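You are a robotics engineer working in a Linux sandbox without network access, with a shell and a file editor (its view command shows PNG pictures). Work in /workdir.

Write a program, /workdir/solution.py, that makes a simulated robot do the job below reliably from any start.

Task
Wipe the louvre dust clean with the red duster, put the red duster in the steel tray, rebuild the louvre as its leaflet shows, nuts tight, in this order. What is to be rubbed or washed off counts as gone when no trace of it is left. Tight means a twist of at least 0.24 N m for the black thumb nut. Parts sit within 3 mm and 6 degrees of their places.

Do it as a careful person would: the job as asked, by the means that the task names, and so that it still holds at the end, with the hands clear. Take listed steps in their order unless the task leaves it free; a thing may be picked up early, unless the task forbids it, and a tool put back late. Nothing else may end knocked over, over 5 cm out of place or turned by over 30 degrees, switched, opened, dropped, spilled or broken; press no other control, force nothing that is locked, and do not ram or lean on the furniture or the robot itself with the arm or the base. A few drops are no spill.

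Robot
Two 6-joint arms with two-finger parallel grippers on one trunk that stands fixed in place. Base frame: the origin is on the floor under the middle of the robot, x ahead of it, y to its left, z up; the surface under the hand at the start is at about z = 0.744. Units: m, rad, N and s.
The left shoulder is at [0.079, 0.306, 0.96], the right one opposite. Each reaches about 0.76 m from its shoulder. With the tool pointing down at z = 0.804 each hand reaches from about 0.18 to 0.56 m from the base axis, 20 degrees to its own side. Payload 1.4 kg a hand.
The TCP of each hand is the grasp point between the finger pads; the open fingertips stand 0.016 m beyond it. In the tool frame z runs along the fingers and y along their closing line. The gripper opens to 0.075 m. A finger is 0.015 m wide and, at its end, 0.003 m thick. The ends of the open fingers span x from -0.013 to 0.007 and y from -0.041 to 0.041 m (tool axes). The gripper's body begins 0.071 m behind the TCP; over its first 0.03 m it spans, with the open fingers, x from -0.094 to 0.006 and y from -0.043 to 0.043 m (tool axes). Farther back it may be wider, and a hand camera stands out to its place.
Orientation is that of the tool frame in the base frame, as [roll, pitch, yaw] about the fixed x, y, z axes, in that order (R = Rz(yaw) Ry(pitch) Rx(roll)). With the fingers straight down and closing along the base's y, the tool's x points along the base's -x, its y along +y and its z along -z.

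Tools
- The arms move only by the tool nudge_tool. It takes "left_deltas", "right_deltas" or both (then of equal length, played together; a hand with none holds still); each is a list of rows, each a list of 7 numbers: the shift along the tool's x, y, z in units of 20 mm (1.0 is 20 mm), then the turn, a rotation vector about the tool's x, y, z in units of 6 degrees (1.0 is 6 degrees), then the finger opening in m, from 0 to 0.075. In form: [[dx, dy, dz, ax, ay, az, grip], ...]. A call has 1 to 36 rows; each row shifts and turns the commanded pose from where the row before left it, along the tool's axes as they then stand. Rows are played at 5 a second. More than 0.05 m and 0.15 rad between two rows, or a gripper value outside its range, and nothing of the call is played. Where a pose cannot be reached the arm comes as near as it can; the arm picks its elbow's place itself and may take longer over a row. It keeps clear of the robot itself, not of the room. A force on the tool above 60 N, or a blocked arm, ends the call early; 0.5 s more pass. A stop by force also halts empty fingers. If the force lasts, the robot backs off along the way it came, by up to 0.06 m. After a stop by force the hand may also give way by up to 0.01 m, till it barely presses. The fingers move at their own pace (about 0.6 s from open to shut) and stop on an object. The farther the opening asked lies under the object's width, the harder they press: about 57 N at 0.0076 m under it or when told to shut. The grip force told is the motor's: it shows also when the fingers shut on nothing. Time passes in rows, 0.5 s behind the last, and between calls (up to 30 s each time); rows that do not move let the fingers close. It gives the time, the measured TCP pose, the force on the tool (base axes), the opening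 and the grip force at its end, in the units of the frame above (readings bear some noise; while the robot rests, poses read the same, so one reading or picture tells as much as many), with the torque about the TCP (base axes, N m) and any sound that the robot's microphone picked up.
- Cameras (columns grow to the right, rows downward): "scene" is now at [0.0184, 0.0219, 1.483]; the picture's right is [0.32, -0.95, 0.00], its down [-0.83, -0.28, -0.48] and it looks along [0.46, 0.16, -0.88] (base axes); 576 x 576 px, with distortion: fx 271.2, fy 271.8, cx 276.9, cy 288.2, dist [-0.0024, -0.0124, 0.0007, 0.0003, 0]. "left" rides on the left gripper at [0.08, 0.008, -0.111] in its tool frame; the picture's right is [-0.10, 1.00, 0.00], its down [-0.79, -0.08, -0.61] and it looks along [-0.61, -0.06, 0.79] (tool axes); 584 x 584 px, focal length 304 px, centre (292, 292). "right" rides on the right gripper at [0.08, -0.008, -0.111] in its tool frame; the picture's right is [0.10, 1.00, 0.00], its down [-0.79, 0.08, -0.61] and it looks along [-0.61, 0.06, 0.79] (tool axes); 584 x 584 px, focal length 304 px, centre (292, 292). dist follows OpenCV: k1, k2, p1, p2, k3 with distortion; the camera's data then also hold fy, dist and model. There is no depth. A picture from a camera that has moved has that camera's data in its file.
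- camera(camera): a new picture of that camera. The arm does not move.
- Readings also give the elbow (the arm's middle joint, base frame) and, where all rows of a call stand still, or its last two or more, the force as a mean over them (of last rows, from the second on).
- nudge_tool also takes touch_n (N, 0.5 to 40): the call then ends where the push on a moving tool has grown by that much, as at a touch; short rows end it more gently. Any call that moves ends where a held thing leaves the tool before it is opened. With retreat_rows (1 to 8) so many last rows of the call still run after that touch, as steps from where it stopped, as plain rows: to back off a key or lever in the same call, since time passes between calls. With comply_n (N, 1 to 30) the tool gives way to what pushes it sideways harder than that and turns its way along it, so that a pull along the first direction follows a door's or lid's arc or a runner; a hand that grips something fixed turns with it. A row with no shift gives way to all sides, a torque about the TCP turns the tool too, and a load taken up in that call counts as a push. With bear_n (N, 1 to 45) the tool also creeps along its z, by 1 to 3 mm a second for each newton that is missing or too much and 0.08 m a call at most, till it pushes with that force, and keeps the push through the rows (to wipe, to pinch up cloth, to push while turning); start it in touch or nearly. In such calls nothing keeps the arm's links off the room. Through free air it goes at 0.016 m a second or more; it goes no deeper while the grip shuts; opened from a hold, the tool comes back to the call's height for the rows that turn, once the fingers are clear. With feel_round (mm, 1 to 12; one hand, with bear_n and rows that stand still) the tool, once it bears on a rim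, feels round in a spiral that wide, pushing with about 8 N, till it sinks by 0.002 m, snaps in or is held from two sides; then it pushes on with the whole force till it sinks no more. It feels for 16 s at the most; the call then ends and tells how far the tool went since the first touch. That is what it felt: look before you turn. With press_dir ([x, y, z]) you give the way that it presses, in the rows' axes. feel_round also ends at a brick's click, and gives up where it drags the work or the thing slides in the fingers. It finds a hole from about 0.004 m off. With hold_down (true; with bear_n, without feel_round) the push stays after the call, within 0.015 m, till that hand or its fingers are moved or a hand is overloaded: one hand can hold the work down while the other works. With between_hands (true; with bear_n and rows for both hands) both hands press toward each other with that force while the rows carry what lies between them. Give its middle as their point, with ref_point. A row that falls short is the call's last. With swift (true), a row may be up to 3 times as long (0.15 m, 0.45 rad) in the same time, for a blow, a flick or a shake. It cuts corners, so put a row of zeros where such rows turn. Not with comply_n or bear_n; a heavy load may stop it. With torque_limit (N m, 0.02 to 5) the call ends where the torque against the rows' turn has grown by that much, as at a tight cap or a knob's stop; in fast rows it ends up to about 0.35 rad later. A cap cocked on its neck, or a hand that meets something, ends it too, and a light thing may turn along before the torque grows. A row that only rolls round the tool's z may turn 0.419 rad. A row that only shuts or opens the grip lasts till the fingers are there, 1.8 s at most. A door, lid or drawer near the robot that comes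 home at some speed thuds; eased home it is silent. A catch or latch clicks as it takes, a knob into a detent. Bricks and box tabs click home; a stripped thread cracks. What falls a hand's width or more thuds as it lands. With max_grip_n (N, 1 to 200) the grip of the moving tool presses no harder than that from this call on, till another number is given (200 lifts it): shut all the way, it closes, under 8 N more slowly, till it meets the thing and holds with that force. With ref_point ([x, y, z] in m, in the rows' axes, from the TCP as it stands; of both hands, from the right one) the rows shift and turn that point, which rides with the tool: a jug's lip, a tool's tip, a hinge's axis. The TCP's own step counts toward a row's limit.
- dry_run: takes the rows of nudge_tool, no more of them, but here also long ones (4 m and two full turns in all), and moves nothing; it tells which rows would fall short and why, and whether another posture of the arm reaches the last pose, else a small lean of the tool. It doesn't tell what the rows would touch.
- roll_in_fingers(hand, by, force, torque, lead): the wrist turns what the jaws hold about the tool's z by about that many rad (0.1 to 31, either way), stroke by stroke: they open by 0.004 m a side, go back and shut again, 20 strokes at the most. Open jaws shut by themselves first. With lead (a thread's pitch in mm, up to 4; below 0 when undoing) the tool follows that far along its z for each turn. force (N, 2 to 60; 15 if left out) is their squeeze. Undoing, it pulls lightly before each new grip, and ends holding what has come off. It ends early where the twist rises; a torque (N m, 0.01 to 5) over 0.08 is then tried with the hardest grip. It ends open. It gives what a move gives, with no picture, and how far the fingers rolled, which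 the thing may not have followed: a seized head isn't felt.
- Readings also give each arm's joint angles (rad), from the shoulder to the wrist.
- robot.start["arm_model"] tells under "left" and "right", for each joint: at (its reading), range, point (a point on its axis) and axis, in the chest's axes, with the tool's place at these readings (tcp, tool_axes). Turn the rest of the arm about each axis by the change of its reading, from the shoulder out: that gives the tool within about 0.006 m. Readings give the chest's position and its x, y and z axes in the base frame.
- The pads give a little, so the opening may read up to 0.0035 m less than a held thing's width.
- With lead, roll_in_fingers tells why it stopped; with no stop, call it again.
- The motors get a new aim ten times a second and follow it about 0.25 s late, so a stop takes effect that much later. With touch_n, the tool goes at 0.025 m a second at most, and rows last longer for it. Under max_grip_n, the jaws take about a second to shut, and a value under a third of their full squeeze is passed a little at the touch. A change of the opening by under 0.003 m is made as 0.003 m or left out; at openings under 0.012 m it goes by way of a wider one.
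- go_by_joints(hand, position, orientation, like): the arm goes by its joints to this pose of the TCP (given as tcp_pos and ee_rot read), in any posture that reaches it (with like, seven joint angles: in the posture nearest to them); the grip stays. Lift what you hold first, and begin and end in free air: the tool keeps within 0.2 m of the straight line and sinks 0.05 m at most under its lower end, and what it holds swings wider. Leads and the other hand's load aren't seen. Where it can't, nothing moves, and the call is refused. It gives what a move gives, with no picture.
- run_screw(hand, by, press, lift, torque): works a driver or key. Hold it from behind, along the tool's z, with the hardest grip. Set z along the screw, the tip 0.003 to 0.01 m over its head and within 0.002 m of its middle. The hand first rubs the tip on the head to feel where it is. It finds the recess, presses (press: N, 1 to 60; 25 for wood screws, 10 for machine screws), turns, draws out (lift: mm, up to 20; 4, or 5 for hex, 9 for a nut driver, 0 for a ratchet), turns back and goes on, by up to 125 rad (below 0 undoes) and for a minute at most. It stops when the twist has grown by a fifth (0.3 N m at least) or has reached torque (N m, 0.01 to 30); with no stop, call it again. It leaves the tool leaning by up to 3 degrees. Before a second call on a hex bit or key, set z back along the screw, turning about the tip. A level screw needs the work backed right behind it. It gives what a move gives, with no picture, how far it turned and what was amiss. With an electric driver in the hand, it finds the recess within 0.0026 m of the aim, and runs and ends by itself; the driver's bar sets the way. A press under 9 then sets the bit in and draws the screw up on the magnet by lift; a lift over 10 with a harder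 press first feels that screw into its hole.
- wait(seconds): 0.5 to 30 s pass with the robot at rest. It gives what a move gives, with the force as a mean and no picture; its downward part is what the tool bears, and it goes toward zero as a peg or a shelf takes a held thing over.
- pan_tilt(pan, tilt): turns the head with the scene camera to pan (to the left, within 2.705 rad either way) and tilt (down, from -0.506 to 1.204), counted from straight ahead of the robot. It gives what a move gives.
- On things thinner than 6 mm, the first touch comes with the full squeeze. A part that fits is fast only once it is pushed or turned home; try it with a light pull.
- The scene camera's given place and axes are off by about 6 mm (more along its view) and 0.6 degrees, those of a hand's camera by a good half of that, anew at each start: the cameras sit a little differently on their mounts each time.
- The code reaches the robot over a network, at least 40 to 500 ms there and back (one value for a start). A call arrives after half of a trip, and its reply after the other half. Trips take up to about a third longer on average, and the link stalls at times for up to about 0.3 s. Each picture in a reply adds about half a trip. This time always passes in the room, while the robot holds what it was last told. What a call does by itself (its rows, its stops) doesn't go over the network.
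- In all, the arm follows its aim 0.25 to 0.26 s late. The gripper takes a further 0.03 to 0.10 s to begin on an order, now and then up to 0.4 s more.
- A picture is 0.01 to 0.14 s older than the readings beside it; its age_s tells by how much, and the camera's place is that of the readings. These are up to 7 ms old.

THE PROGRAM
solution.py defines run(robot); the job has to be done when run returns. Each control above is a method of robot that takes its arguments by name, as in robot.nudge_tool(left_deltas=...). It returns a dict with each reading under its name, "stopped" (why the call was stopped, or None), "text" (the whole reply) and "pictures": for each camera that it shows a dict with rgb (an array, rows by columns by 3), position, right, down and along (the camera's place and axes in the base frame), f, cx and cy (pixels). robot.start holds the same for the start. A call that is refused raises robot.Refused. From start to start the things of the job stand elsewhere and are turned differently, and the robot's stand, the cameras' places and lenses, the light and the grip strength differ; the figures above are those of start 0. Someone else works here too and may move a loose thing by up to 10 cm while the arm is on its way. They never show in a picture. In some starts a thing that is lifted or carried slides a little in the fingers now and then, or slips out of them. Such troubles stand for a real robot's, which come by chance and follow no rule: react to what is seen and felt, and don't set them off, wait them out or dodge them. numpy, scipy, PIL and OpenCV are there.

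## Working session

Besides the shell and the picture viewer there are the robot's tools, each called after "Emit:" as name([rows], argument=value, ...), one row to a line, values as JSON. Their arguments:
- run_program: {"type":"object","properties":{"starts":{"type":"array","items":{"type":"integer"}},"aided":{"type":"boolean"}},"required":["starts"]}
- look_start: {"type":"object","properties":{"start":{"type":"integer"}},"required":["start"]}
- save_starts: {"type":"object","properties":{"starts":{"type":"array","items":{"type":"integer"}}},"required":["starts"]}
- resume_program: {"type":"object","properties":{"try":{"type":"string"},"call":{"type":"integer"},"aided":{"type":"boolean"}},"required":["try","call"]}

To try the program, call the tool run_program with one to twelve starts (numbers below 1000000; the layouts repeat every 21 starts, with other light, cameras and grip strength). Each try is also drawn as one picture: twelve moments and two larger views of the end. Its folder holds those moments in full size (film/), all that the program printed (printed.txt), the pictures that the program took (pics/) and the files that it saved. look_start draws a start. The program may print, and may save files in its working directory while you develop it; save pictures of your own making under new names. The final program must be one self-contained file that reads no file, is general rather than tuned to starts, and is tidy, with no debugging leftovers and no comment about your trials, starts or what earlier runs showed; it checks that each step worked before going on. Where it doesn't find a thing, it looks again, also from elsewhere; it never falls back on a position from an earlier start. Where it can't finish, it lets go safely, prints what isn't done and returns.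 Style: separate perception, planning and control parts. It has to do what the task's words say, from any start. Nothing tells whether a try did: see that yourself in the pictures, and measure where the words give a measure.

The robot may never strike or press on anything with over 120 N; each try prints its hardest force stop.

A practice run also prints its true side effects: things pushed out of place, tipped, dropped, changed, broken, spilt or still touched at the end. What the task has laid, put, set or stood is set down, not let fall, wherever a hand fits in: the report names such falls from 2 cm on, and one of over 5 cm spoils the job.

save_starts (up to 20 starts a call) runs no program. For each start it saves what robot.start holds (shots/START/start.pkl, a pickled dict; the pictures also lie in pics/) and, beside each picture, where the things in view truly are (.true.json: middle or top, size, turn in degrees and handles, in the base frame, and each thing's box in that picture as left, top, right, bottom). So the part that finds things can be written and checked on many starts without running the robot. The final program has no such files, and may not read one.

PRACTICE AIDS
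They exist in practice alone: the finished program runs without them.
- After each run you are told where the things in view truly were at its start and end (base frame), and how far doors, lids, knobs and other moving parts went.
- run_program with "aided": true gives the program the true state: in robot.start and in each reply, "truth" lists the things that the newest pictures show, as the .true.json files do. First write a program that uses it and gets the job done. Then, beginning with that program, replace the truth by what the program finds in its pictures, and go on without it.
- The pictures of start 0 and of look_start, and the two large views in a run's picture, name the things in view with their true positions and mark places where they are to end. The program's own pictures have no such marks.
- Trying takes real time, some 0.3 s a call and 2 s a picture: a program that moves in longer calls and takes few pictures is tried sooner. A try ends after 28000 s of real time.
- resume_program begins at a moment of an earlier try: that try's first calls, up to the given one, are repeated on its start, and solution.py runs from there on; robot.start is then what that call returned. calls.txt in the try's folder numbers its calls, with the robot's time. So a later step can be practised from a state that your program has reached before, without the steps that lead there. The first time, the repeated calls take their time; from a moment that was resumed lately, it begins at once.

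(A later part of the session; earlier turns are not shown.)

```bash
cd /workdir && cat src/85_handling.py
```

```text
# ======================================================================================================
# Control: taking parts up and fitting them
# ======================================================================================================


class Seat:
    """How a kind of part goes into its place, and where an end of it may stay (aside, up) if it does not.

    Lengths are in mm, and heights count from where the part ends.
    """

    def __init__(self, part, tones, misfits, clear, entry, proud, rest=0, play=0.8, bias=0, leads_with=0, pitch=0, shown_at=0, slack=(4, 6)):
        self.part, self.tones, self.pitch = part, tones, pitch * DEG
        self.misfits = [np.array([0, aside, up]) * MM for aside, up in misfits]
        self.clear, self.entry, self.rest, self.play, self.bias, self.shown_at = np.array([clear, entry, rest, play, bias, shown_at]) * MM
        self.proud, self.slack = proud * MM, np.array([9, *slack]) * MM
        self.key = pose([leads_with * MM, 0, -part.size[2]])

    def shift_to_show(self, eye):
        """How far along to hold the part so that a camera at this point in the part's axes sees its end stand out."""
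        return self.shown_at + 0.7 * np.clip(eye[0] + self.part.size[0] / 2, 0, 0.06) * (self.part is VANE)

    def holds(self, goal, place):
        """Whether a part that is seen at this place is down in the seat."""
        ends = ends_of(self.part, inv(goal) @ place)
        misses = ends[ends[:, 0].argsort()] - ends_of(self.part, pose())
        level = misses[:, 2].max() < self.proud and place[2, 2] > 0.95
        return bool(level and np.abs(misses[:, 1]).max() < 0.004 and (np.abs(misses.mean(0)) < self.slack).all())


SEATS = {seat.part: seat for seat in (
    Seat(VANE, ["light", "yellow"], [(0, 26)], clear=26, entry=22, proud=6.5, play=1.1, bias=1.4, shown_at=15),
    Seat(BAR, ["dark", "bluish"], [(0, 8), (5, 8), (-5, 8)], clear=8, entry=8, proud=4.5, play=1.2, shown_at=-14, slack=(1.4, 3.1)),
    Seat(STRIP, ["bluish", "dark"], [(0, 20), (20, 0), (-20, 0)], clear=20, entry=18.5, proud=5, leads_with=-148.5, pitch=-4),
    Seat(NUT, ["dark"], [(0, 4)], clear=14, entry=14, proud=2.6, rest=6, bias=0.8))}


class Fitter:
    """Takes rigid parts up, sets them down and works them into their seats."""

    SAG = 0.012
    BEFORE_GRASP = [(-25, 0, 60), (-25, 0, 80), (-10, 0, 60), (0, 0, 60), (0, 0, 80), (0, 0, 100)]
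    AFTER_RELEASE = np.array([(ahead, aside, up) for aside in (100, 70, 40) for up in (60, 90) for ahead in (-15, 10, -45)])

    def __init__(self, workplace):
        self.workplace, self.room = workplace, workplace.room
        self.grasp = self.in_hand = None
        self.misgrasps = self.misfits = 0

    @property
    def holding(self):
        if self.grasp is None or self.grasp.arm.grip > 0:
            return False
        width, height = self.grasp.thing.part.size[1:]
        return 0.45 * width < self.grasp.arm.opening < 1.35 * width + height * abs(self.grasp.hold[2, 1])

    def is_held_back(self):
        """Whether the hand was stopped by a nut that has caught its thread."""
        if not (self.holding and self.grasp.thing.part is NUT and self.grasp.arm.stopped):
            return False
        return norm(place_of(self.grasp.arm.tool @ self.in_hand) - place_of(self.grasp.goal)) < 0.015

    def look_closely(self, plan):
        """The thing that a plan is for, as the hand's camera sees it from just above."""
        self.workplace.use(plan.arm)
        self.workplace.travel(plan.arm, lookout(self.room, plan.arm.calibration, plan.tool, self.BEFORE_GRASP), grip=Hand.OPEN)
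        return self.workplace.seen_again(plan.thing, plan.arm)

    def plan(self, things, goals):
        """A grasp for one of the goals; else one for a stopover; else a drag. Also tells whether it is the first."""
        part, arms = things[0].part, self.workplace.arms
        direct = plan = best_grasp(self.room, arms, things, goals)
        places = stopovers(self.room, arms, part, goals, direct.cost - AWKWARD / 2) if direct.cost > AWKWARD else []
        if places:
            plan = min(direct, best_grasp(self.room, arms, things, places, rough=True), key=lambda grasp: grasp.cost)
        if np.isinf(plan.cost) and part is NUT:
            plan = best_drag(self.room, arms, things, lambda nut: best_grasp(self.room, arms, [nut], goals + places).cost < 4)
        if np.isinf(plan.cost):
            for thing in things:
                self.workplace.refute(thing)
            raise Trouble(f"no hand can get at the {part.name}")
        return plan, plan is direct

    def take(self, things, goals):
        """Picks up the handiest of these things in such a way that it can go to one of the goals."""
        viewed = []
        for _ in range(12):
            plan, direct = self.plan(things, goals)
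            alike = [arm is plan.arm and norm(untwist(inv(tool) @ plan.tool) * np.repeat([0.03, 1], 3)) < 0.03 for arm, tool in viewed]
            if not any(alike[-1:]):
                viewed.append((plan.arm, plan.tool))
                planned_for, plan.thing = plan.thing.place, self.look_closely(plan)
                things = [plan.thing]
                if not any(alike) or np.abs(ends_of(plan.thing.part, plan.thing.place) - ends_of(plan.thing.part, planned_for)).max() > 0.012:
                    continue
            if direct:
                return self.pick(plan)
            if isinstance(plan, Drag):
                plan.arm.drag(plan.tool, plan.way)
                plan.thing.place = shifted(plan.thing.place, 0.8 * plan.way)
            else:
                self.pick(plan)
                self.set_down()
            viewed = []
        raise Trouble(f"the {things[0].part.name} does not come to hand")

    def pick(self, grasp):
        arm, thing, tool = grasp.arm, grasp.thing, raised(grasp.tool, -0.002 * min(self.misgrasps, 2))
        above = raised(tool, grasp.grip.depth + 0.01)
        arm.glide(raised(tool, HOVER - 0.01), grasp.grip.opening, step=0.01)
        arm.glide(above, step=0.008)
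        arm.settle(above, 0.0015)
        for _ in range(2):
            arm.press(tool)
            if abs(arm.miss(tool)[5]) < 0.002:
                break
        arm.set_fingers(0, grasp.grip.force)
        if thing.part is NUT and abs(arm.opening - NUT.size[2]) < 0.003:
            self.tip_over(grasp)
            raise Trouble("the nut stood on its rim")
        self.grasp, self.room.held, self.misfits = grasp, thing, 0
        self.misgrasps = 0 if self.holding else self.misgrasps + 1
        self.in_hand = grasp.grip.between_pads(inv(arm.tool) @ thing.place @ grasp.turn, arm.opening)
        if self.holding:
            self.room.bare_stands += [(thing.part, box) for box in thing.stand]
            thing.stand = []
            clear = lifted(self.room, arm.calibration, tool, self.load())
            if norm((place_of(clear) - place_of(tool))[:2]) > 0.001:
                arm.glide(raised(tool, 0.035), step=0.008)
            arm.glide(clear, step=0.008)
        if not self.holding:
            raise Trouble(f"the fingers did not get the {thing.part.name}")

    def tip_over(self, grasp):
        """Pushes a nut that stands on its rim between the fingers over to the freer side."""
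        arm, tool = grasp.arm, raised(grasp.tool, 0.016)
        ends = shifted(tool, np.outer([-0.03, 0.03], tool[:3, 1]))
        arm.set_fingers(grasp.grip.opening)
        arm.glide(tool)
        arm.press(ends[self.room.clearance(ends, grasp.grip.opening, [grasp.thing], table=False).argmax()], step=0.008)
        self.room.lose(grasp.thing)

    def load(self):
        """Points of the part in tool axes, as it is held and as it may sag."""
        skin = self.grasp.thing.part.skin()
        return apply(self.in_hand, np.vstack([skin, skin - self.SAG * UP]))

    def carry(self, height):
        """Brings the part over its goal and looks how it sits in the fingers. Tells whether it is seen there."""
        arm, part, tool = self.grasp.arm, self.grasp.thing.part, self.grasp.goal @ inv(self.in_hand)
        seat = SEATS[part]
        tool = shifted(tool, seat.shift_to_show(place_of(inv(self.in_hand) @ arm.calibration.mount)) * self.grasp.goal[:3, 0])
        self.workplace.travel(arm, within_reach(arm.calibration, raised(tool, max(height + 0.02, 0.055))), self.load())
        for lift in (0, 0.008):
            arm.glide(raised(tool, height + lift), step=0.008)
            picture = self.workplace.picture(arm)
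            if not self.holding:
                raise Trouble(f"the {part.name} has slipped out of the fingers")
            place = held_place(picture, part, arm.tool @ self.in_hand, arm.tool @ pose(Grip.PAD), seat.tones)
            if place is not None:
                self.in_hand = inv(arm.tool) @ place
                return True
        return False

    def set_down(self):
        """Lowers the part onto a flat place."""
        self.carry(0.025)
        self.grasp.arm.glide(raised(self.grasp.goal @ inv(self.in_hand), 0.025))
        self.grasp.arm.press(raised(self.grasp.goal @ inv(self.in_hand), self.grasp.overhang - 0.002))
        self.release()

    def put_back(self):
        """Sets the part down where it was taken from, to be looked for anew."""
        thing = self.grasp.thing
        self.grasp.goal = thing.place @ self.grasp.turn
        self.set_down()
        self.room.lose(thing)

    def put_aside(self):
        """Sets the part down at a stopover that this grasp reaches, or else where it was taken from."""
        arm, thing = self.grasp.arm, self.grasp.thing
        places = [place @ turn for place in stopovers(self.room, self.workplace.arms, thing.part, [self.grasp.goal]) for turn in self.grasp.grip.turns]
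        places = np.array([thing.place @ self.grasp.turn] + places)
        costs = hand_costs(self.room, arm.calibration, raised(places @ inv(self.in_hand), self.grasp.overhang + 0.005), arm.opening + 0.008, [thing])
        self.grasp.goal = places[np.argmin(np.r_[10, costs[1:]])]
        self.set_down()

    def rake(self, nut, is_handy, goal):
        """Draws a far nut nearer with a trim strip, and puts the strip down on the way to its goal."""
        strokes = rake_strokes(self.room, nut, is_handy)
        if not strokes:
            self.workplace.refute(nut)
            raise Trouble("a nut cannot be drawn within reach")
        self.take(self.room.all_of(STRIP), [place for place, _ in strokes])
        _, way = min(strokes, key=lambda stroke: norm(place_of(stroke[0]) - place_of(self.grasp.goal)))
        start, self.grasp.goal = self.grasp.goal, shifted(self.grasp.goal, way)
        self.carry(0.04)
        self.grasp.arm.glide(raised(start @ inv(self.in_hand), 0.03), step=0.012)
        self.grasp.arm.drag(raised(start @ inv(self.in_hand), -0.003), way)
        self.room.things.remove(nut)
        self.grasp.goal = goal
        self.put_aside()

    def insert(self):
        """Works the part into its seat. Tells whether it has gone in far enough to be let go."""
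        arm, seat = self.grasp.arm, SEATS[self.grasp.thing.part]
        key, hold = self.grasp.goal @ seat.key, inv(self.in_hand @ seat.key)
        entering, point = key @ pose([seat.bias, 0, 0], rot_about(1, seat.pitch)) @ hold, place_of(inv(hold))
        self.misfits += 1
        if seat.part is BAR:
            return BarLayer(arm, self.grasp.goal, self.in_hand).lay_in()
        arm.poise(raised(entering, seat.clear + 0.004), point, seat.play)
        if seat.part is NUT:
            return NutSetter(arm, entering, point).set_on() and self.holding
        if not self.work_in(entering, point, seat):
            return False
        if seat.part is STRIP:
            return self.swing_onto_far_stud(key, hold)
        home = raised(entering, -0.003)
        arm.press(home)
        if arm.miss(home)[5] > 0.006:
            arm.play(arm.led(shifted(home, np.c_[np.tile(circle(0.003, count=6), (2, 1)), np.zeros(12)])))
            arm.press(home)
        return self.holding and arm.miss(entering)[5] < seat.clear - 0.001

    def work_in(self, tool, point, seat):
        """Presses the part past the height at which it enters its seat; where it stays on top, it feels round ever wider."""
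        arm = self.grasp.arm
        for reach in (0, 0.004, 0.007):
            if reach:
                arm.comb(raised(tool, arm.miss(tool)[5] + 0.001), point, reach)
            arm.press(shifted(tool, np.r_[bool(reach) * arm.miss(tool)[3:5], seat.entry - 0.01]))
            miss = (apply(arm.tool, [point]) - apply(tool, [point]))[0]
            if miss[2] < seat.entry - 0.0048:
                return norm(miss[:2]) < 0.009 and miss[2] > -0.003
        return self.is_caught(tool, point)

    def is_caught(self, tool, point):
        """Whether the seat keeps a point of the part from moving sideways. A part that has slid in the fingers is in sooner."""
        arm, places = self.grasp.arm, []
        tool, aside = raised(tool, arm.miss(tool)[5] + 0.001), 0.008 * self.grasp.goal[:3, 1]
        for side in (1, -1, 0):
            arm.press(shifted(tool, side * aside), step=0.004)
            places.append(apply(arm.tool, [point])[0])
        return norm(places[0] - places[1]) < 0.007

    def swing_onto_far_stud(self, key, hold):
        """With the strip on its near stud, lowers its far end while swinging it. Tells whether it then lies straight."""
        arm, phases = self.grasp.arm, np.arange(1, 17) / 16
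        for angle, pitch in ((1.2, -4), (1.5, -1), (2.0, 2)):
            turns = rot_about(2, angle * DEG * np.sin(2 * np.pi * phases)) @ rot_about(1, (pitch + 3 * phases) * DEG)
            arm.play(arm.led(key @ pose(0.0045 * UP, turns) @ hold) + arm.strain(place_of(inv(hold)), 2.5 * key[:3, 0]))
        arm.play([arm.q])
        fit = Fit(self.workplace.picture(arm), STRIP, self.grasp.goal, spread((0.5, 2.5, 1.2), (1, 1, 2)), key, tones=SEATS[STRIP].tones)
        return fit.share > 0.45 and abs(fit.motion[2]) < 1.8 * DEG

    def release(self):
        arm, thing = self.grasp.arm, self.grasp.thing
        arm.let_go(thing.part.size[1] + 0.009)
        thing.place, thing.astray = self.grasp.goal, not (thing.part is NUT and on_table(self.grasp.goal))
        self.grasp = self.room.held = None
        arm.glide(raised(arm.tool, 0.04), step=0.008)

    def sits_right(self, arm, tool, part, goal, rest=0.0):
        """Tells whether a part is down in its seat. Looks from both sides of a tool pose, and in doubt from farther off."""
        seat, seated, pictures = SEATS[part], raised(goal, rest), []
        self.workplace.use(arm)
        for side in (1, -1):
            view = lookout(self.room, arm.calibration, tool, self.AFTER_RELEASE * [1, side, 1], steeply=True)
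            self.workplace.travel(arm, view, grip=Hand.OPEN)
            pictures.append(self.workplace.picture(arm))
        self.room.things = [thing for thing in self.room.things if not (thing.part is part and SEARCHES[part].overlap(goal, thing.place))]
< truncated lines 275-278 >
...          farther = self.workplace.look_about(arm, part, goal)
            opinions = self.workplace.hunt(pictures + farther, part, goal), seen, seated_place(farther, part, seated, seat.misfits, seat.tones, screens)
            seen = next((place for place in opinions if place is not None), None)
        if seen is None:
            return False
        fitted = seat.holds(seated, seen)
        self.room.things.append(Thing(part, goal if fitted else seen, fitted, not fitted))
        return fitted


class BarLayer:
    """Lays the tie bar in. One lower corner leads: it has room in the near pocket, and is slid to that pocket's walls.

    A stance tells how far the corner is from the end wall, the side wall and the floor (mm), how the bar is rolled
    and pitched about it (degrees), and how hard it pushes toward the end wall, the side wall and the floor (N).
    """

    STANCES = np.array([(4.5, 4, 13, 12, 3, 0, 0, 0),
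                        (4.5, 4, 6, 12, 3, 0, 0, 3),
                        (4.5, 0, 5, 12, 3, 0, 4, 5),
                        (0, 0, 4, 12, 3, 5, 2, 6),
                        (0, 0, 0, 0, 3, 2, 2, 5),
                        (0, 0, 0, 0, 0.5, 4, 0, 4),
                        (-2, 0, 0, 0, 0.5, 5, 0, 2)])

    def __init__(self, arm, goal, in_hand):
        self.arm, self.side = arm, np.sign(place_of(inv(goal) @ arm.calibration.root)[1])
        corner = pose(BAR.size * [-0.5, 0.5 * self.side, -1])
        self.pocket, self.corner = goal @ corner, in_hand @ corner

    def tools(self, stances):
        turns = rot_about(1, -stances[..., 4] * DEG) @ rot_about(0, -self.side * stances[..., 3] * DEG)
        return self.pocket @ pose(stances[..., :3] * [1, -self.side, 1] * MM, turns) @ inv(self.corner)

    def move(self, start, end):
        stances = np.linspace(start, end, 5)[1:]
        forces = stances[:, 5:] * [-1, self.side, -1] @ self.pocket[:3, :3].T
        self.arm.play(self.arm.led(self.tools(stances)) + self.arm.strain(place_of(self.corner), forces))

    def lay_in(self):
        """Tells whether the near end went in. If so, the loosened fingers swing the bar so that its far end finds its pocket."""
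        arm = self.arm
        arm.poise(self.tools(self.STANCES[0]), place_of(self.corner), SEATS[BAR].play)
        for start, end in zip(self.STANCES, self.STANCES[1:]):
            self.move(start, end)
        along, aside, up = place_of(inv(self.pocket) @ arm.tool @ self.corner) * [1, -self.side, 1] / MM
        if up > 6:
            return False
        arm.let_go(BAR.size[1] + 0.003)
        swings = [(along - 0.5 * i, aside + swing, up - 1, 0, 0.5, 0, 0, 0) for i, swing in enumerate((0, 9, 0, -5, -10, 0))]
        for start, end in zip(swings, swings[1:]):
            self.move(start, end)
        return True


class NutSetter:
    """Finds the stud with the nut's hole. The nut clings to the stud's top, so it hops from spot to spot and is seldom rubbed."""

    SPOTS = np.vstack([(0, 0), circle(0.0016, count=6)[[0, 3, 1, 4, 2, 5]], circle(0.003, count=12)[[0, 6, 1, 7, 11, 5, 2, 8, 10, 4, 3, 9]]])
    HOP = np.array([22, 25, 27, 27, 26, 24, 22, 20, 18]) * MM
    ON_STUD = 0.0025, 0.0088

    def __init__(self, arm, tool, point):
        self.arm, self.tool, self.point = arm, tool, point

    def miss(self):
        return (apply(self.arm.tool, [self.point]) - apply(self.tool, [self.point]))[0]

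    def sinks_at(self, spot, height=0.004):
        self.arm.press(shifted(self.tool, np.r_[spot, height]))
        return self.miss()[2] < self.ON_STUD[1]

    def hop_to(self, spot):
        arm, tools = self.arm, raised(shifted(self.tool, np.r_[spot, 0]), self.HOP)
        rows = arm.led(np.array([raised(arm.tool, 0.006), *tools]))
        rows[1:] = np.where(arm.ROCKING, arm.calibration.joints(tools) + np.outer(arm.SETTLING, arm.ROCKING), rows[1:])
        arm.play(rows)

    def seek(self):
        """Brings the nut over one spot after the other."""
        yield self.SPOTS[0]
        for spots in np.split(self.SPOTS[1:], 3):
            for spot in spots:
                self.hop_to(spot)
                yield spot
            self.arm.comb(raised(self.tool, self.miss()[2] + 0.001), self.point, 0.004)
            yield self.miss()[:2]

    def set_on(self):
        """Tells whether the nut has sunk onto the stud, and not beside it."""
        if not any(self.sinks_at(spot) for spot in self.seek()):
            return False
        return self.sinks_at(self.miss()[:2], 0.001) and self.miss()[2] > self.ON_STUD[0] and norm(self.miss()[:2]) < 0.006


class NutDriver:
    """Turns a nut down its stud stroke by stroke. The light grip slips before it could harm the thread."""

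    RUNNING_GRIP, TIGHTENING_GRIP = 20, 50
    SEATED, TIGHT = 0.14, 0.45
    ROW_TURN = 0.25

    def __init__(self, workplace, nut):
        self.turning = min((Turning(workplace.room, arm, nut) for arm in workplace.arms),
                           key=lambda turning: turning.cost + 0.4 * turning.arm.parked)
        if np.isinf(self.turning.cost):
            raise Trouble("no hand can turn the nut")
        self.arm, self.yaw = self.turning.arm, (self.turning.first + self.turning.last) / 2
        workplace.use(self.arm)
        workplace.travel(self.arm, raised(self.turning.tools(self.yaw), HOVER), grip=Hand.OPEN)
        workplace.picture(self.arm)
        self.arm.glide(raised(self.turning.tools(self.yaw), 0.025), Turning.OPENING, step=0.008)
        self.arm.settle(raised(self.turning.tools(self.yaw), 0.025), 0.002)
        self.arm.press(self.turning.tools(self.yaw))

    def sweep(self, start, end):
        return np.linspace(start, end, int(abs(end - start) / self.ROW_TURN) + 2)[1:]

    def offset(self):
        return norm(self.arm.miss(self.turning.tools(self.yaw))[3:5])

    def has_nut(self):
        return abs(self.arm.opening - NUT.size[1]) < 0.003 and self.offset() < 0.008

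    def turn(self, yaw, grip, **options):
        """Sets the fingers and goes round to a yaw. Tells whether it got there."""
        yaws = np.r_[self.yaw, self.sweep(self.yaw, yaw)]
        joints = np.vstack([self.arm.aimed_joints, self.arm.led(self.turning.tools(yaws))[1:]])
        arrived = self.arm.play(joints, grip, may_stop=True, swift=self.turning.upright, **options)
        self.yaw = min(yaws, key=lambda yaw: norm(self.arm.miss(self.turning.tools(yaw))[:3]))
        return arrived

    def stroke(self, start, end, force):
        """Opens, goes round to the start, shuts and turns to the end. Tells whether the nut held back."""
        self.turn(start, Turning.OPENING)
        if self.offset() > 0.0035:
            self.arm.anchor()
        return not self.turn(end, 0, max_grip_n=force) or self.arm.moment[2] > self.SEATED

    def tighten(self):
        """Turns on in small steps with a firm grip. Tells whether the nut stood the twist that makes it tight."""
        start = min(self.turning.first, (self.turning.first + self.turning.last) / 2 + 0.35)
        self.stroke(start, start, self.TIGHTENING_GRIP)
        for _ in range(7):
            yaws = np.linspace(self.yaw, self.yaw - 0.11, 4)[1:]
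            self.arm.play(self.arm.led(self.turning.tools(yaws)), may_stop=True)
            self.yaw = yaws[-1]
            if self.arm.moment[2] > self.TIGHT or not self.has_nut():
                return self.has_nut()
        return False

    def run_down(self):
        first, last = self.turning.first, self.turning.last
        strokes = range(int(9 * 2 * np.pi / (first - last)))
        tight = any(self.stroke(first, last, self.RUNNING_GRIP) and self.tighten() for _ in strokes) or self.tighten()
        self.arm.let_go(Turning.OPENING, may_stop=True)
        self.arm.glide(raised(self.arm.tool, 0.04), Turning.OPENING, step=0.008)
        return tight


# ======================================================================================================
# Control: working with the duster
# ======================================================================================================


class Wiper:
    """Pinches the duster up, wipes with it and lays it down."""

    ALOFT = 0.14
    LANES = np.array([(128, -132), (128, 132), (138, 132), (138, -132), (146, -132), (146, 132), (133, 132), (133, -132)]) * MM

    def __init__(self, workplace):
        self.workplace, self.room, self.arm = workplace, workplace.room, None

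    def aloft(self, tool):
        return within_reach(self.arm.calibration, raised(tool, self.ALOFT - tool[2, 3]))

    def load(self):
        hanging = place_of(self.arm.tool) + np.array([(0.04, 0, -0.1), (-0.04, 0, -0.1), (0, 0.04, -0.1), (0, -0.04, -0.1)])
        return apply(inv(self.arm.tool), hanging)

    def has_duster(self):
        """Whether the duster hangs from the fingers; if not, where it lies is no longer known."""
        if self.arm is not None and self.arm.opening < 0.002:
            picture = self.workplace.picture(self.arm)
            red = picture.share_of("red", apply(self.arm.tool, np.stack(grid((0.012, 0.018), span(0.006, 0.003), [0.016]), -1)))
            if not red or red < 0.3:
                self.room.things.remove(self.room.held)
                self.arm = self.room.held = None
        return self.arm is not None

    def pinches(self, cloth):
        return {arm: Pinch(self.room, arm, cloth) for arm in self.workplace.arms}

    def is_handy(self, cloth):
        return min(pinch.cost for pinch in self.pinches(cloth).values()) < 1.3

    def drawn_near(self):
        """Finds the duster, and draws it nearer if a hand could at best pinch its hem."""
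        for drags_left in (2, 1, 0):
            self.workplace.find({DUSTER: 1})
            cloths = self.room.all_of(DUSTER)
            if not cloths:
                raise Trouble("the duster is not to be found")
            drag = drags_left and not self.is_handy(cloths[0]) and best_drag(self.room, self.workplace.arms, cloths, self.is_handy)
            if not drag or np.isinf(drag.cost):
                return cloths[0]
            self.come_over(drag.arm, drag.tool, drag.thing)
            drag.arm.drag(drag.tool, drag.way)
            self.room.things.remove(drag.thing)

    def come_over(self, arm, tool, cloth):
        self.workplace.use(arm)
        self.workplace.travel(arm, within_reach(arm.calibration, raised(tool, 0.09)), grip=Hand.OPEN)
        red = self.workplace.picture(arm).share_of("red", cloth.points[norm(cloth.points - place_of(tool)) < 0.06])
        if red is not None and red < 0.65:
            self.room.things.remove(cloth)
            raise Trouble("the duster is not where it was seen")

    def take(self, pinch):
        arm, cloth = pinch.arm, pinch.cloth
        if np.isinf(pinch.cost):
            self.room.things.remove(cloth)
            raise Trouble("no hand can get at the duster")
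        self.come_over(arm, pinch.tool, cloth)
        arm.glide(raised(pinch.tool, 0.05), Pinch.OPENING, step=0.01)
        arm.press(pinch.tool)
        arm.set_fingers(0)
        self.arm, self.room.held = arm, cloth
        arm.glide(raised(pinch.tool, HOVER), step=0.012)
        arm.glide(self.aloft(pinch.tool), step=0.02)
        if not self.has_duster():
            raise Trouble("the fingers did not get the duster")

    def fetch_for(self, points):
        """Gets the duster into a hand that reaches these points, by way of the other hand if need be."""
        costs = {arm: leaning(self.room, arm, points)[1] for arm in self.workplace.arms}
        if np.isinf(min(costs.values())):
            raise Trouble("no hand reaches there with the duster")
        for _ in range(3):
            if not self.has_duster():
                pinches = self.pinches(self.drawn_near())
                self.take(pinches[min(pinches, key=lambda arm: pinches[arm].cost + min(costs[arm], 12))])
            if np.isfinite(costs[self.arm]):
                return
            self.lay(self.meeting_place())
        raise Trouble("the duster cannot be handed over")

    def meeting_place(self):
        """Where this hand can lay the duster down and the other can pinch it up."""
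        other = self.workplace.other(self.arm)
        spots = free_spots(self.room, [arm.calibration for arm in self.workplace.arms], 0.05, most=8)
        loose = [thing.box() for thing in self.room.things if thing.part is not DUSTER]
        spots += [spot for spot in np.array([(0, v, TABLE) for v in (-0.06, -0.03, 0, 0.03)]) if self.room.distance(spot[None, None], loose)[0] > 0.045]
        costs = [leaning(self.room, self.arm, [spot + 0.02 * UP])[1] + Pinch(self.room, other, Cloth(spot[None], np.ones(1))).cost for spot in spots]
        if not np.isfinite(costs).any():
            raise Trouble("there is no place to hand the duster over")
        return spots[np.argmin(costs)]

    def lay(self, spot):
        """Lowers the duster onto a spot, lets go and looks where it lies."""
        arm, tips = self.arm, spot + 0.02 * UP
        tool = on_fingertips(tips, leaning(self.room, arm, [tips])[0])
        self.workplace.travel(arm, self.aloft(tool), self.load())
        arm.glide(raised(tool, HOVER), step=0.015)
        arm.press(tool, step=0.01)
        arm.set_fingers(0.035)
        self.room.things.remove(self.room.held)
        arm.glide(raised(tool, HOVER), Hand.OPEN, step=0.01)
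        arm.glide(self.aloft(tool), step=0.02)
        self.arm = self.room.held = None
        self.workplace.overview([DUSTER, TRAY])

    def stroke_ends(self):
        return np.c_[self.LANES, np.full(len(self.LANES), 0.008)]

    def wipe(self, depth):
        """Lands the duster on the far rail so that it trails inward, and strokes to and fro along the band."""
        arm = self.arm
        axes = leaning(self.room, arm, self.stroke_ends())[0]
        self.workplace.travel(arm, self.aloft(on_fingertips(np.array([0.06, -0.06, 0]), axes)), self.load())
        arm.press(on_fingertips(np.r_[self.LANES[0], 0.012], axes), step=0.015)
        path = np.vstack([np.linspace(a, b, int(norm(b - a) / 0.02) + 2)[1:] for a, b in zip(self.LANES, self.LANES[1:])])
        arm.play(arm.led(on_fingertips(np.c_[path, np.full(len(path), -depth)], axes)))
        arm.glide(self.aloft(arm.tool), step=0.02)

    def dust_left(self):
        """Looks at the band from several places, past the duster. Tells whether any dust shows."""
        clean, dusty = np.zeros(len(BAND)), np.zeros(len(BAND))
        for v in (-0.07, 0.07, -0.13, 0.13, 0.0):
            if ((clean > 0) & (clean >= dusty)).mean() > 0.997:
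                break
            joints, _ = viewpoint(self.room, self.arm.calibration, self.arm.q, [(0.15, v, 0)], nearest=0.2, gap=0.01, load=self.load())
            if joints is not None:
                self.arm.play(self.workplace.way_to(self.arm, joints, self.load()))
                seen, dust = dust_in(self.workplace.picture(self.arm))
                clean, dusty = clean + (seen & ~dust), dusty + dust
        return (dusty > clean).sum() > 5
```

```bash
cd /workdir && cat src/80_cell.py; sed -n 743,765p runs/047_start181/calls.txt | cut -c1-260; ls runs/047_start181/pics | grep -E '^(74|75|76|859)' | tr '\n' ' '
```

```text
# ======================================================================================================
# Control: looking, and moving through the room
# ======================================================================================================


SURVEY = [np.stack(grid(u + span(0.1, 0.025), v + span(0.125, 0.025), [TABLE]), -1)
          for u, v in ((0, 0.47), (0, 0.3), (0.24, 0.47), (0.26, 0.22), (0.26, 0), (0.26, -0.25), (0, -0.3), (0.03, -0.47))]


class Workplace:
    """The two arms, the cameras and what is known of the room. One arm works while the other is parked."""

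    def __init__(self, robot):
        self.robot = robot
        self.arms = [Arm(robot, "left", 1), Arm(robot, "right", -1)]
        self.scene_whites, self.refuted = [], []
        self.base = inv(self.frame_in_base())
        self.room = Room(self.base)
        for arm in self.arms:
            mount = camera_mount(Picture(robot.start["pictures"][arm.name]), arm.reading, arm.opening)
            arm.calibration = Calibration(arm.kinematics, self.base, mount)
        self.room.table, self.room.leaflet = find_furniture(self.scene_picture(robot.start))

    def clear_view(self):
        """Parks both arms, turns the head to the frame and takes stock of the furniture."""
        frame = place_of(inv(self.base))
        self.robot.pan_tilt(pan=float(np.arctan2(frame[1], frame[0] + 0.05) / 2), tilt=1.0)
        for arm in self.arms[::-1]:
            self.park(arm)
        table, self.room.leaflet = find_furniture(self.scene_picture())
        if table[3] > self.room.table[3] + 0.05:
            self.arms[0].parked = False
        self.room.table = np.r_[table[0], max(table[1], self.room.table[1]), table[2], max(table[3], self.room.table[3])]
        if not self.arms[0].parked:
            self.clear_view()

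    def frame_in_base(self):
        place = find_frame(Picture(self.robot.start["pictures"]["scene"]))
        for pan in (0.0, 0.6, -0.6):
            if place is None:
                self.robot.pan_tilt(pan=pan, tilt=1.0)
                place = find_frame(Picture(self.robot.camera(camera="scene")["pictures"]["scene"]))
        if place is None:
            raise Trouble("the louvre's frame is not to be seen")
        return place

    def screens(self):
        """Blocks that may hide the frame's edges."""
        blocks = [thing.box(0.001) for thing in self.room.things if thing.fitted]
        return blocks + [Box(raised(block.middle, 0.011), (0.009, 0.009, 0.022)) for block in STUD_BLOCKS]

    def register(self, picture, doubt, whites):
        """Sets a picture's camera pose by the frame's edges and its colours by the frame's white."""
        fit = Fit(picture, FRAME, pose(), doubt, picture.camera, self.screens())
        found = fit.matched > 40 and fit.share > 0.55
        if found:
            picture.camera = inv(fit.place) @ picture.camera
            white = white_in(picture, self.screens())
            whites += [] if white is None else [white]
        picture.balance(np.median(whites, 0) if whites else np.ones(3))
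        return fit if found else None

    def scene_picture(self, reply=None):
        picture = Picture((reply or self.robot.camera(camera="scene"))["pictures"]["scene"])
        picture.camera = self.base @ picture.told
        picture.cover(self.arms[0].silhouette() + self.arms[1].silhouette() + [self.room.platform.corners()], 6)
        self.register(picture, spread(0.5, 5), self.scene_whites)
        return picture

    def picture(self, arm):
        """A picture from a hand's camera. Each one that shows the frame also improves the arm's calibration."""
        picture = Picture(self.robot.camera(camera=arm.name)["pictures"][arm.name])
        arm.q = arm.kinematics.inverse(picture.told @ inv(arm.told_mount))
        picture.camera = arm.calibration.camera(arm.q)
        blocks = [apply(arm.tool, corners) for corners in Hand.blocks_in_view(arm.opening)]
        picture.cover(blocks, 3)
        picture.cover(self.other(arm).silhouette() + [self.room.platform.grown(0.01).corners()], 10)
        fit = self.register(picture, 2.25 * arm.calibration.doubt(arm.q), arm.whites)
        if fit:
            arm.calibration.learn(arm.q, picture.camera, fit.information)
        return picture

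    def way_to(self, arm, joints, load=None, grip=None):
        """Rows that take an arm to these joint angles round all that stands in the room."""
        opening = max(arm.opening, grip or 0)
        path, gap = route(self.room, arm.calibration, arm.aimed_joints, joints, opening, load)
        return arm.paced(path, 1.0 if load is None else 0.7)

    def travel(self, arm, tool, load=None, grip=None):
        arm.play(self.way_to(arm, arm.calibration.joints(tool), load, grip), grip)
        arm.anchor()
        arm.trim[:] = 0

    def park(self, arm):
        if not arm.parked:
            self.room.idle_arm = self.other(arm).blocks()
            arm.play(self.way_to(arm, parking_place(self.room, arm.calibration)))
            arm.parked = True
        self.room.idle_arm = arm.blocks()

    def other(self, arm):
        return self.arms[arm is self.arms[0]]

    def use(self, arm):
        """Clears the way for an arm, and calibrates it before its first work."""
        self.park(self.other(arm))
        if not arm.calibration.views:
            self.calibrate(arm)

    def look(self, arm, points, **wishes):
        """A picture of these points or, if the hand has no room for that, of points nearer to the frame's far half."""
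        points = np.atleast_2d(points)
        for share in (0, 0.25, 0.5, 0.75):
            shift = share * ([0.05, 0, 0] - points.mean(0)) * [1, 1, 0]
            joints, _ = viewpoint(self.room, arm.calibration, arm.q, points + shift, **wishes)
            if joints is not None:
                arm.play(self.way_to(arm, joints, grip=Hand.OPEN), Hand.OPEN)
                return self.picture(arm)
        raise Trouble(f"the {arm.name} hand finds no place to look from")

    def calibrate(self, arm):
        outward = -place_of(arm.calibration.root)
        heading, side = np.arctan2(outward[1], outward[0]), arm.kinematics.side
        whole = [(-0.1, -0.13, 0), (-0.1, 0.13, 0), (0.15, 0.13, 0), (0.15, -0.13, 0)]
        self.look(arm, whole, nearest=0.3, gap=0.06)
        for u, v, turn, nearest in ((0.06, 0.1, 55, 0.2), (-0.04, 0.1, -15, 0.17), (0.05, -0.06, -55, 0.2), (0.1, 0, 10, 0.24)):
            self.look(arm, (u, side * v, 0), yaw=heading + side * turn * DEG, nearest=nearest, gap=0.04)
        if len(arm.calibration.views) < 3:
            raise Trouble(f"the {arm.name} camera does not find the frame")

    def take_stock(self, picture, parts, area=None):
        """Puts what a picture shows of these kinds of things in place of what was known of them there."""
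        room, fresh = self.room, []
        area = room.area_round(np.zeros(3), 1) if area is None else area
        for part in parts:
            view = picture if part is DUSTER else picture.without(room.all_but(part))
            known = [thing for thing in room.all_of(part) if not thing.astray]
            found = things_in(view, part, area)
            for old in known:
                points = apply(old.place, part.skin())
                in_sight = view.shows(points) & (points[:, :2] > area[::2]).all(1) & (points[:, :2] < area[1::2]).all(1)
                if in_sight.mean() > 0.85 or any(new.is_same_as(old) for new in found):
                    room.things.remove(old)
            room.things += found
            fresh += found
        return fresh

    def all_round(self, thing, picture):
        """All things of this kind that a picture shows round the place of this one."""
        if not thing.astray:
            return self.take_stock(picture, [thing.part], self.room.area_round(place_of(thing.place), 0.11 + thing.part.size[0] / 2))
        fit = Fit(picture, thing.part, thing.place, spread((0.3, 0.5, 1), (3, 3, 1)), tones=SEATS[thing.part].tones + ["off table"])
        if fit.share < 0.45:
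            return []
        thing.place = fit.place
        self.room.things.append(thing)
        return [thing]

    def seen_again(self, thing, arm=None):
        """The thing as it is now: from where an arm stands above it, or else from farther off."""
        self.room.things.remove(thing)
        found = arm and self.all_round(thing, self.picture(arm))
        if not found:
            arm = arm or self.nearest_arm(place_of(thing.place))
            self.use(arm)
            found = self.all_round(thing, self.look(arm, thing.box().corners(), nearest=0.2))
        if not found:
            self.refute(thing)
            raise Trouble(f"the {thing.part.name} is not where it was seen")
        return min(found, key=lambda other: norm(place_of(inv(thing.place) @ other.place) / thing.part.size))

    def refute(self, thing):
        """Notes that a thing is not where it was seen. It may be close by."""
        self.refuted.append(place_of(thing.place))
        self.room.lose(thing)

    def times_refuted(self, place):
        return sum(norm(place_of(place) - other) < 0.015 for other in self.refuted)

    def overview(self, parts):
        for arm in self.arms:
            self.park(arm)
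        picture = self.scene_picture()
        for thing in self.take_stock(picture, parts):
            if self.times_refuted(thing.place):
                self.room.things.remove(thing)
        return picture

    def nearest_arm(self, point):
        return min(self.arms, key=lambda arm: norm(place_of(arm.calibration.root) - point))

    def find(self, wanted):
        """Looks until as many loose things of each kind are known as wanted: from above, then with the hands."""
        def lacking():
            return [part for part, count in wanted.items() if len(self.room.all_of(part)) < count]

        if lacking():
            picture = self.overview(lacking())
            for points in sorted(SURVEY, key=lambda points: picture.shows(points, FRAME_BLOCKS).mean()):
                if lacking():
                    arm = self.nearest_arm(points.mean(0))
                    self.use(arm)
                    self.take_stock(self.look(arm, points, nearest=0.22, gap=0.05), lacking())

    def nuts_in_opening(self, arm):
        """The nuts that lie inside the frame. If none shows, it looks again from the sides."""
        opening, inside = np.stack(grid((-0.07, 0.07), (-0.13, 0.13), [TABLE]), -1), []
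        self.use(arm)
        for points in (opening, opening * [1, 0.4, 1] + [0, 0.08, 0], opening * [1, 0.4, 1] - [0, 0.08, 0]):
            if not inside:
                self.take_stock(self.look(arm, points, nearest=0.18), [NUT], np.array([-0.1, 0.1, -0.16, 0.16]))
                inside = [nut for nut in self.room.all_of(NUT) if (np.abs(place_of(nut.place)[:2]) < (0.085, 0.135)).all()]
        return inside

    def look_about(self, arm, part, near):
        """Pictures from three sides of a place where a part may lie."""
        ground, pictures = flat_pose(*place_of(near)[:2], -0.002, yaw_of(near)), []
        for side in (0, 1, -1):
            if part is NUT:
                points, yaw = NUT.box(near, 0.02).corners(), heading_to(arm.calibration, place_of(near)) + side
            else:
                points, yaw = apply(ground, np.stack(grid(span(0.56, 0.28) * part.size[0], side * 0.06 + span(0.05, 0.05), [0]), -1)), None
            pictures.append(self.look(arm, points, nearest=0.2, yaw=yaw))
        return pictures

    def hunt(self, pictures, part, near):
        """The place of one more part that these pictures show, however it lies; or None."""
        known = [thing.place for thing in self.room.things if thing.part is part]
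        for place in Hunt(pictures, part, place_of(near), self.room.low_blocks()).places():
            if self.times_refuted(place) < 2 and not any(coincide(part, place, other) for other in known):
                return place
        return None

    def hunt_for(self, part, near):
        if part is VANE:
            return
        arm = min(self.arms, key=lambda arm: norm(place_of(arm.calibration.root) - place_of(near)) + 0.1 * arm.parked)
        self.use(arm)
        place = self.hunt(self.look_about(arm, part, near), part, near)
        if place is not None:
            self.room.things.append(Thing(part, place, astray=not (part is NUT and on_table(place))))

    def one_more(self, part):
        """The loose parts of a kind. Looks for those that were lost, then for those laid out, then everywhere."""
        room = self.room
        for thing in [thing for thing in room.lost if thing.part is part]:
            room.lost.remove(thing)
            self.hunt_for(part, raised(thing.place, -max(thing.place[2, 3], 0)))
        self.find({part: 1})
        for u, v in [(0, 0), (0.13, 0), *(points.mean(0)[:2] for points in SURVEY)]:
            if not room.all_of(part):
                self.hunt_for(part, flat_pose(u, v, 0, np.pi / 2 * (u > 0.2 or v == 0)))
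        return room.all_of(part)
743 1410.2 s camera
744 1414.8 s nudge_tool
745 1416.1 s nudge_tool
746 1417.5 s nudge_tool
747 1419.1 s nudge_tool
748 1421.3 s nudge_tool
749 1423.5 s nudge_tool
750 1424.2 s go_by_joints
751 1425.6 s nudge_tool
752 1425.7 s camera
753 1426.6 s nudge_tool
754 1428.4 s nudge_tool
755 1429.6 s nudge_tool
756 1431.4 s nudge_tool
757 1434.8 s nudge_tool
758 1441.3 s nudge_tool
759 1442.1 s go_by_joints
760 1442.2 s camera
761 1443.7 s nudge_tool
762 1443.8 s camera
763 1450.8 s nudge_tool
764 1454.0 s nudge_tool
765 1454.1 s camera
859_right.json 859_right.png 
```

```bash
cd /workdir && ls runs/047_start181/ runs/047_start181/pics | head -30; ls runs/047_start181/pics | grep png | tr '\n' ' ' | cut -c1-3000; cat dev/t29.py
```

```text
runs/047_start181/:
calls.txt
data.pkl
film
film.png
log.txt
pics
printed.txt
solution.py
state0.pkl
state1123.pkl
state115.pkl
state141.pkl
state168.pkl
state194.pkl
state241.pkl
state278.pkl
state305.pkl
state340.pkl
state377.pkl
state39.pkl
state432.pkl
state474.pkl
state48.pkl
state5.pkl
state507.pkl
state54.pkl
state578.pkl
state648.pkl
state723.pkl
000_left.png 000_right.png 000_scene.png 005_scene.png 006_scene.png 009_right.png 011_right.png 014_right.png 016_right.png 019_right.png 022_right.png 040_right.png 043_right.png 045_right.png 048_right.png 050_right.png 062_scene.png 065_right.png 067_right.png 070_right.png 074_left.png 077_left.png 079_left.png 082_left.png 084_left.png 088_left.png 099_left.png 1000_right.png 1002_right.png 1004_right.png 1006_right.png 1008_right.png 1010_right.png 1012_right.png 1014_right.png 1016_scene.png 1018_right.png 1020_right.png 1022_right.png 1025_left.png 1028_right.png 1031_left.png 1033_left.png 1035_left.png 1038_right.png 1040_right.png 1042_right.png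 1044_right.png 1046_right.png 1048_right.png 1051_left.png 1053_left.png 1055_left.png 1057_left.png 1059_left.png 1062_left.png 1064_left.png 1066_left.png 1068_left.png 1070_left.png 1072_left.png 1074_left.png 1077_right.png 1079_right.png 1081_right.png 1083_right.png 1085_right.png 1087_right.png 1089_right.png 1091_right.png 1093_right.png 1095_right.png 1097_right.png 1099_right.png 109_left.png 1101_scene.png 1103_right.png 1105_right.png 1107_right.png 1110_left.png 1113_right.png 1116_left.png 1118_left.png 1120_left.png 1123_right.png 1125_right.png 1127_right.png 1129_right.png 112_left.png 1131_right.png 1133_right.png 1136_left.png 1138_left.png 1140_left.png 1142_left.png 1144_left.png 1146_left.png 1148_left.png 1150_left.png 1153_left.png 1155_left.png 1157_left.png 1159_left.png 115_left.png 1162_right.png 1164_right.png 1166_right.png 1168_right.png 1170_right.png 1172_right.png 1174_right.png 1176_right.png 1178_right.png 1180_right.png 1182_right.png 1184_right.png 1186_scene.png 1188_right.png 1190_right.png 126_left.png 138_left.png 141_left.png 145_left.png 155_left.png 167_left.png 170_left.png 174_left.png 185_left.png 197_left.png 200_left.png 203_left.png 214_left.png 225_left.png 228_left.png 233_right.png 244_right.png 263_right.png 276_right.png 279_right.png 283_right.png 286_right.png 288_right.png 291_right.png 302_right.png 316_right.png 319_right.png 322_right.png 324_right.png 335_right.png 344_right.png 348_right.png 351_right.png 353_right.png 364_right.png 381_right.png 385_right.png 388_right.png 398_right.png 420_right.png 423_right.png 427_left.png 430_left.png 440_left.png 447_left.png 456_left.png 466_left.png 472_scene.png 474_right.png 476_right.png 478_right.png 481_left.png 484_left.png 494_left.png 517_left.png 522_left.png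 525_left.png 528_left.png 530_left.png 533_left.png 542_left.png 551_left.png 556_left.png 559_left.png 562_left.png 572_left.png 584_left.png 587_left.png 590_left.png 630_left.png 633_left.png 638_right.png 648_right.png 657_right.png 660_right.png 663_right.png 703_right.png 706_right.png 710_left.png 720_left.png 733_left.png 736_left.png 739_left.png 781_left.png 784_left.png 787_left.png 794_left.png 797_left.png 805_left.png 814_left.png 822_right.png 824_right.png 827_left.png 829_left.png 831_left.png 833_scene.png 
from dv import *
ims=[]
for run,ns in zip(sys.argv[3::2],sys.argv[4::2]):
    for r in data(run)['pics']:
        if r['n'] in eval(f'[{ns}]'): ims.append(label(cv2.resize(canvas(getpic(run,r),blind=True),(int(sys.argv[1]),)*2,interpolation=cv2.INTER_AREA),f"{run[-2:]} {r['n']}"))
sheet(ims,'a',int(sys.argv[2]))
```

```bash
cd /workdir/dev && python t29.py 480 3 047_start181 743,752,760,762,765,767; cd ..; grep -nE '^(74[3-9]|75[0-9]|76[0-2]) ' runs/047_start181/log.txt | cut -c1-330
```

```text
(no output)
```

View /workdir/v/a.png

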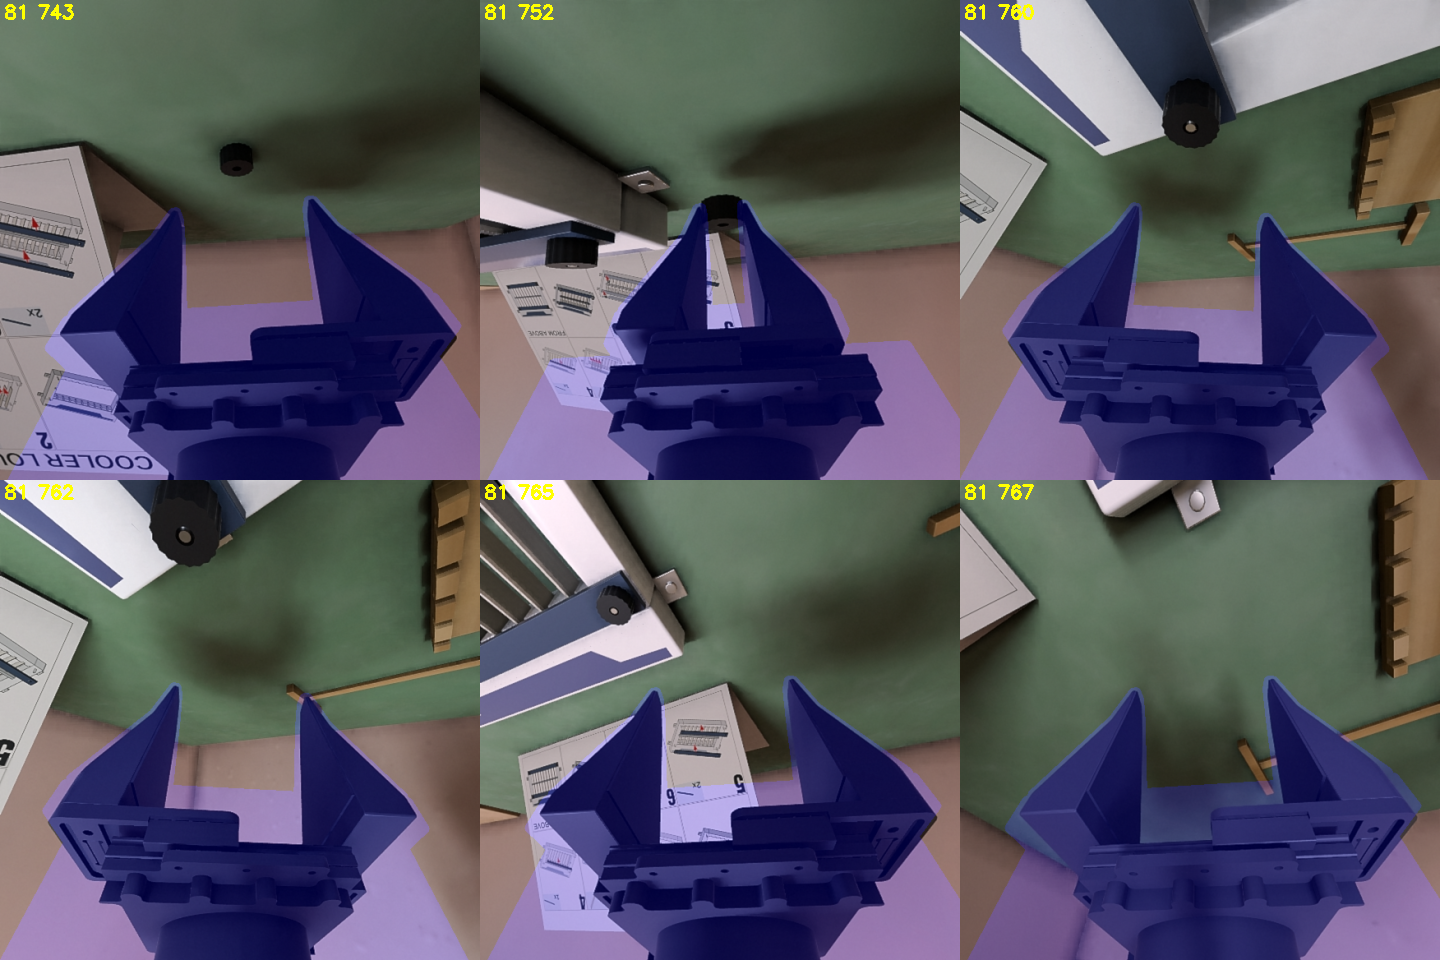

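```bash
cd /workdir/dev && python t29.py 480 3 047_start181 859,861,863,865,1123,769; cd ..; cat runs/047_start181/printed.txt | tail -5; head -3 runs/047_start181/log.txt | cut -c1-200; cat lg; ls runs/047_start181/film
```

```text
[0] === CHECKPOINT finding the louvre and its parts t 0.0 real 0
[5] stock duster(189,-301) tray(36,-464) strip(46,387) strip(42,446) vane(-53,304) vane(-53,330) vane(-52,278) vane(-50,252) vane(-50,226) vane(-55,-230) vane(-62,-282) vane(-40,-256) vane(-65,-309) b
[5] === CHECKPOINT wiping the dust off t 7.9 real 30
#!/usr/bin/env python
"""lg run from to [pic]: compact log"""
import sys,glob,re
d=sorted(glob.glob('/workdir/runs/%s*'%sys.argv[1]),key=len)[0];a,b=int(sys.argv[2]),int(sys.argv[3]);o=''
for l in open(d+'/log.txt'):
    m=re.match(r'\[(\d+)\] (.*)',l)
    if m and a<=int(m[1])<=b and (len(sys.argv)>4 or not m[2].startswith('pic')):
        t=re.sub(r' +',' ',m[2]).replace('[ ','[').replace(' ]',']').replace('. ',' ').replace('.]',']').replace('=== CHECKPOINT ','== ').replace('.0,',',').replace(',','').replace('-0 ','0 ').replace('np.float64','')
        o+=(' |'+t.replace(' press ','') if t.startswith(' press') else f'\n{m[1]} {t}'[:230])
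print(o)
00_0s.png
01_72s.png
02_114s.png
03_229s.png
04_448s.png
05_688s.png
06_831s.png
07_1140s.png
08_1550s.png
09_1853s.png
10_2029s.png
11_2221s.png
```

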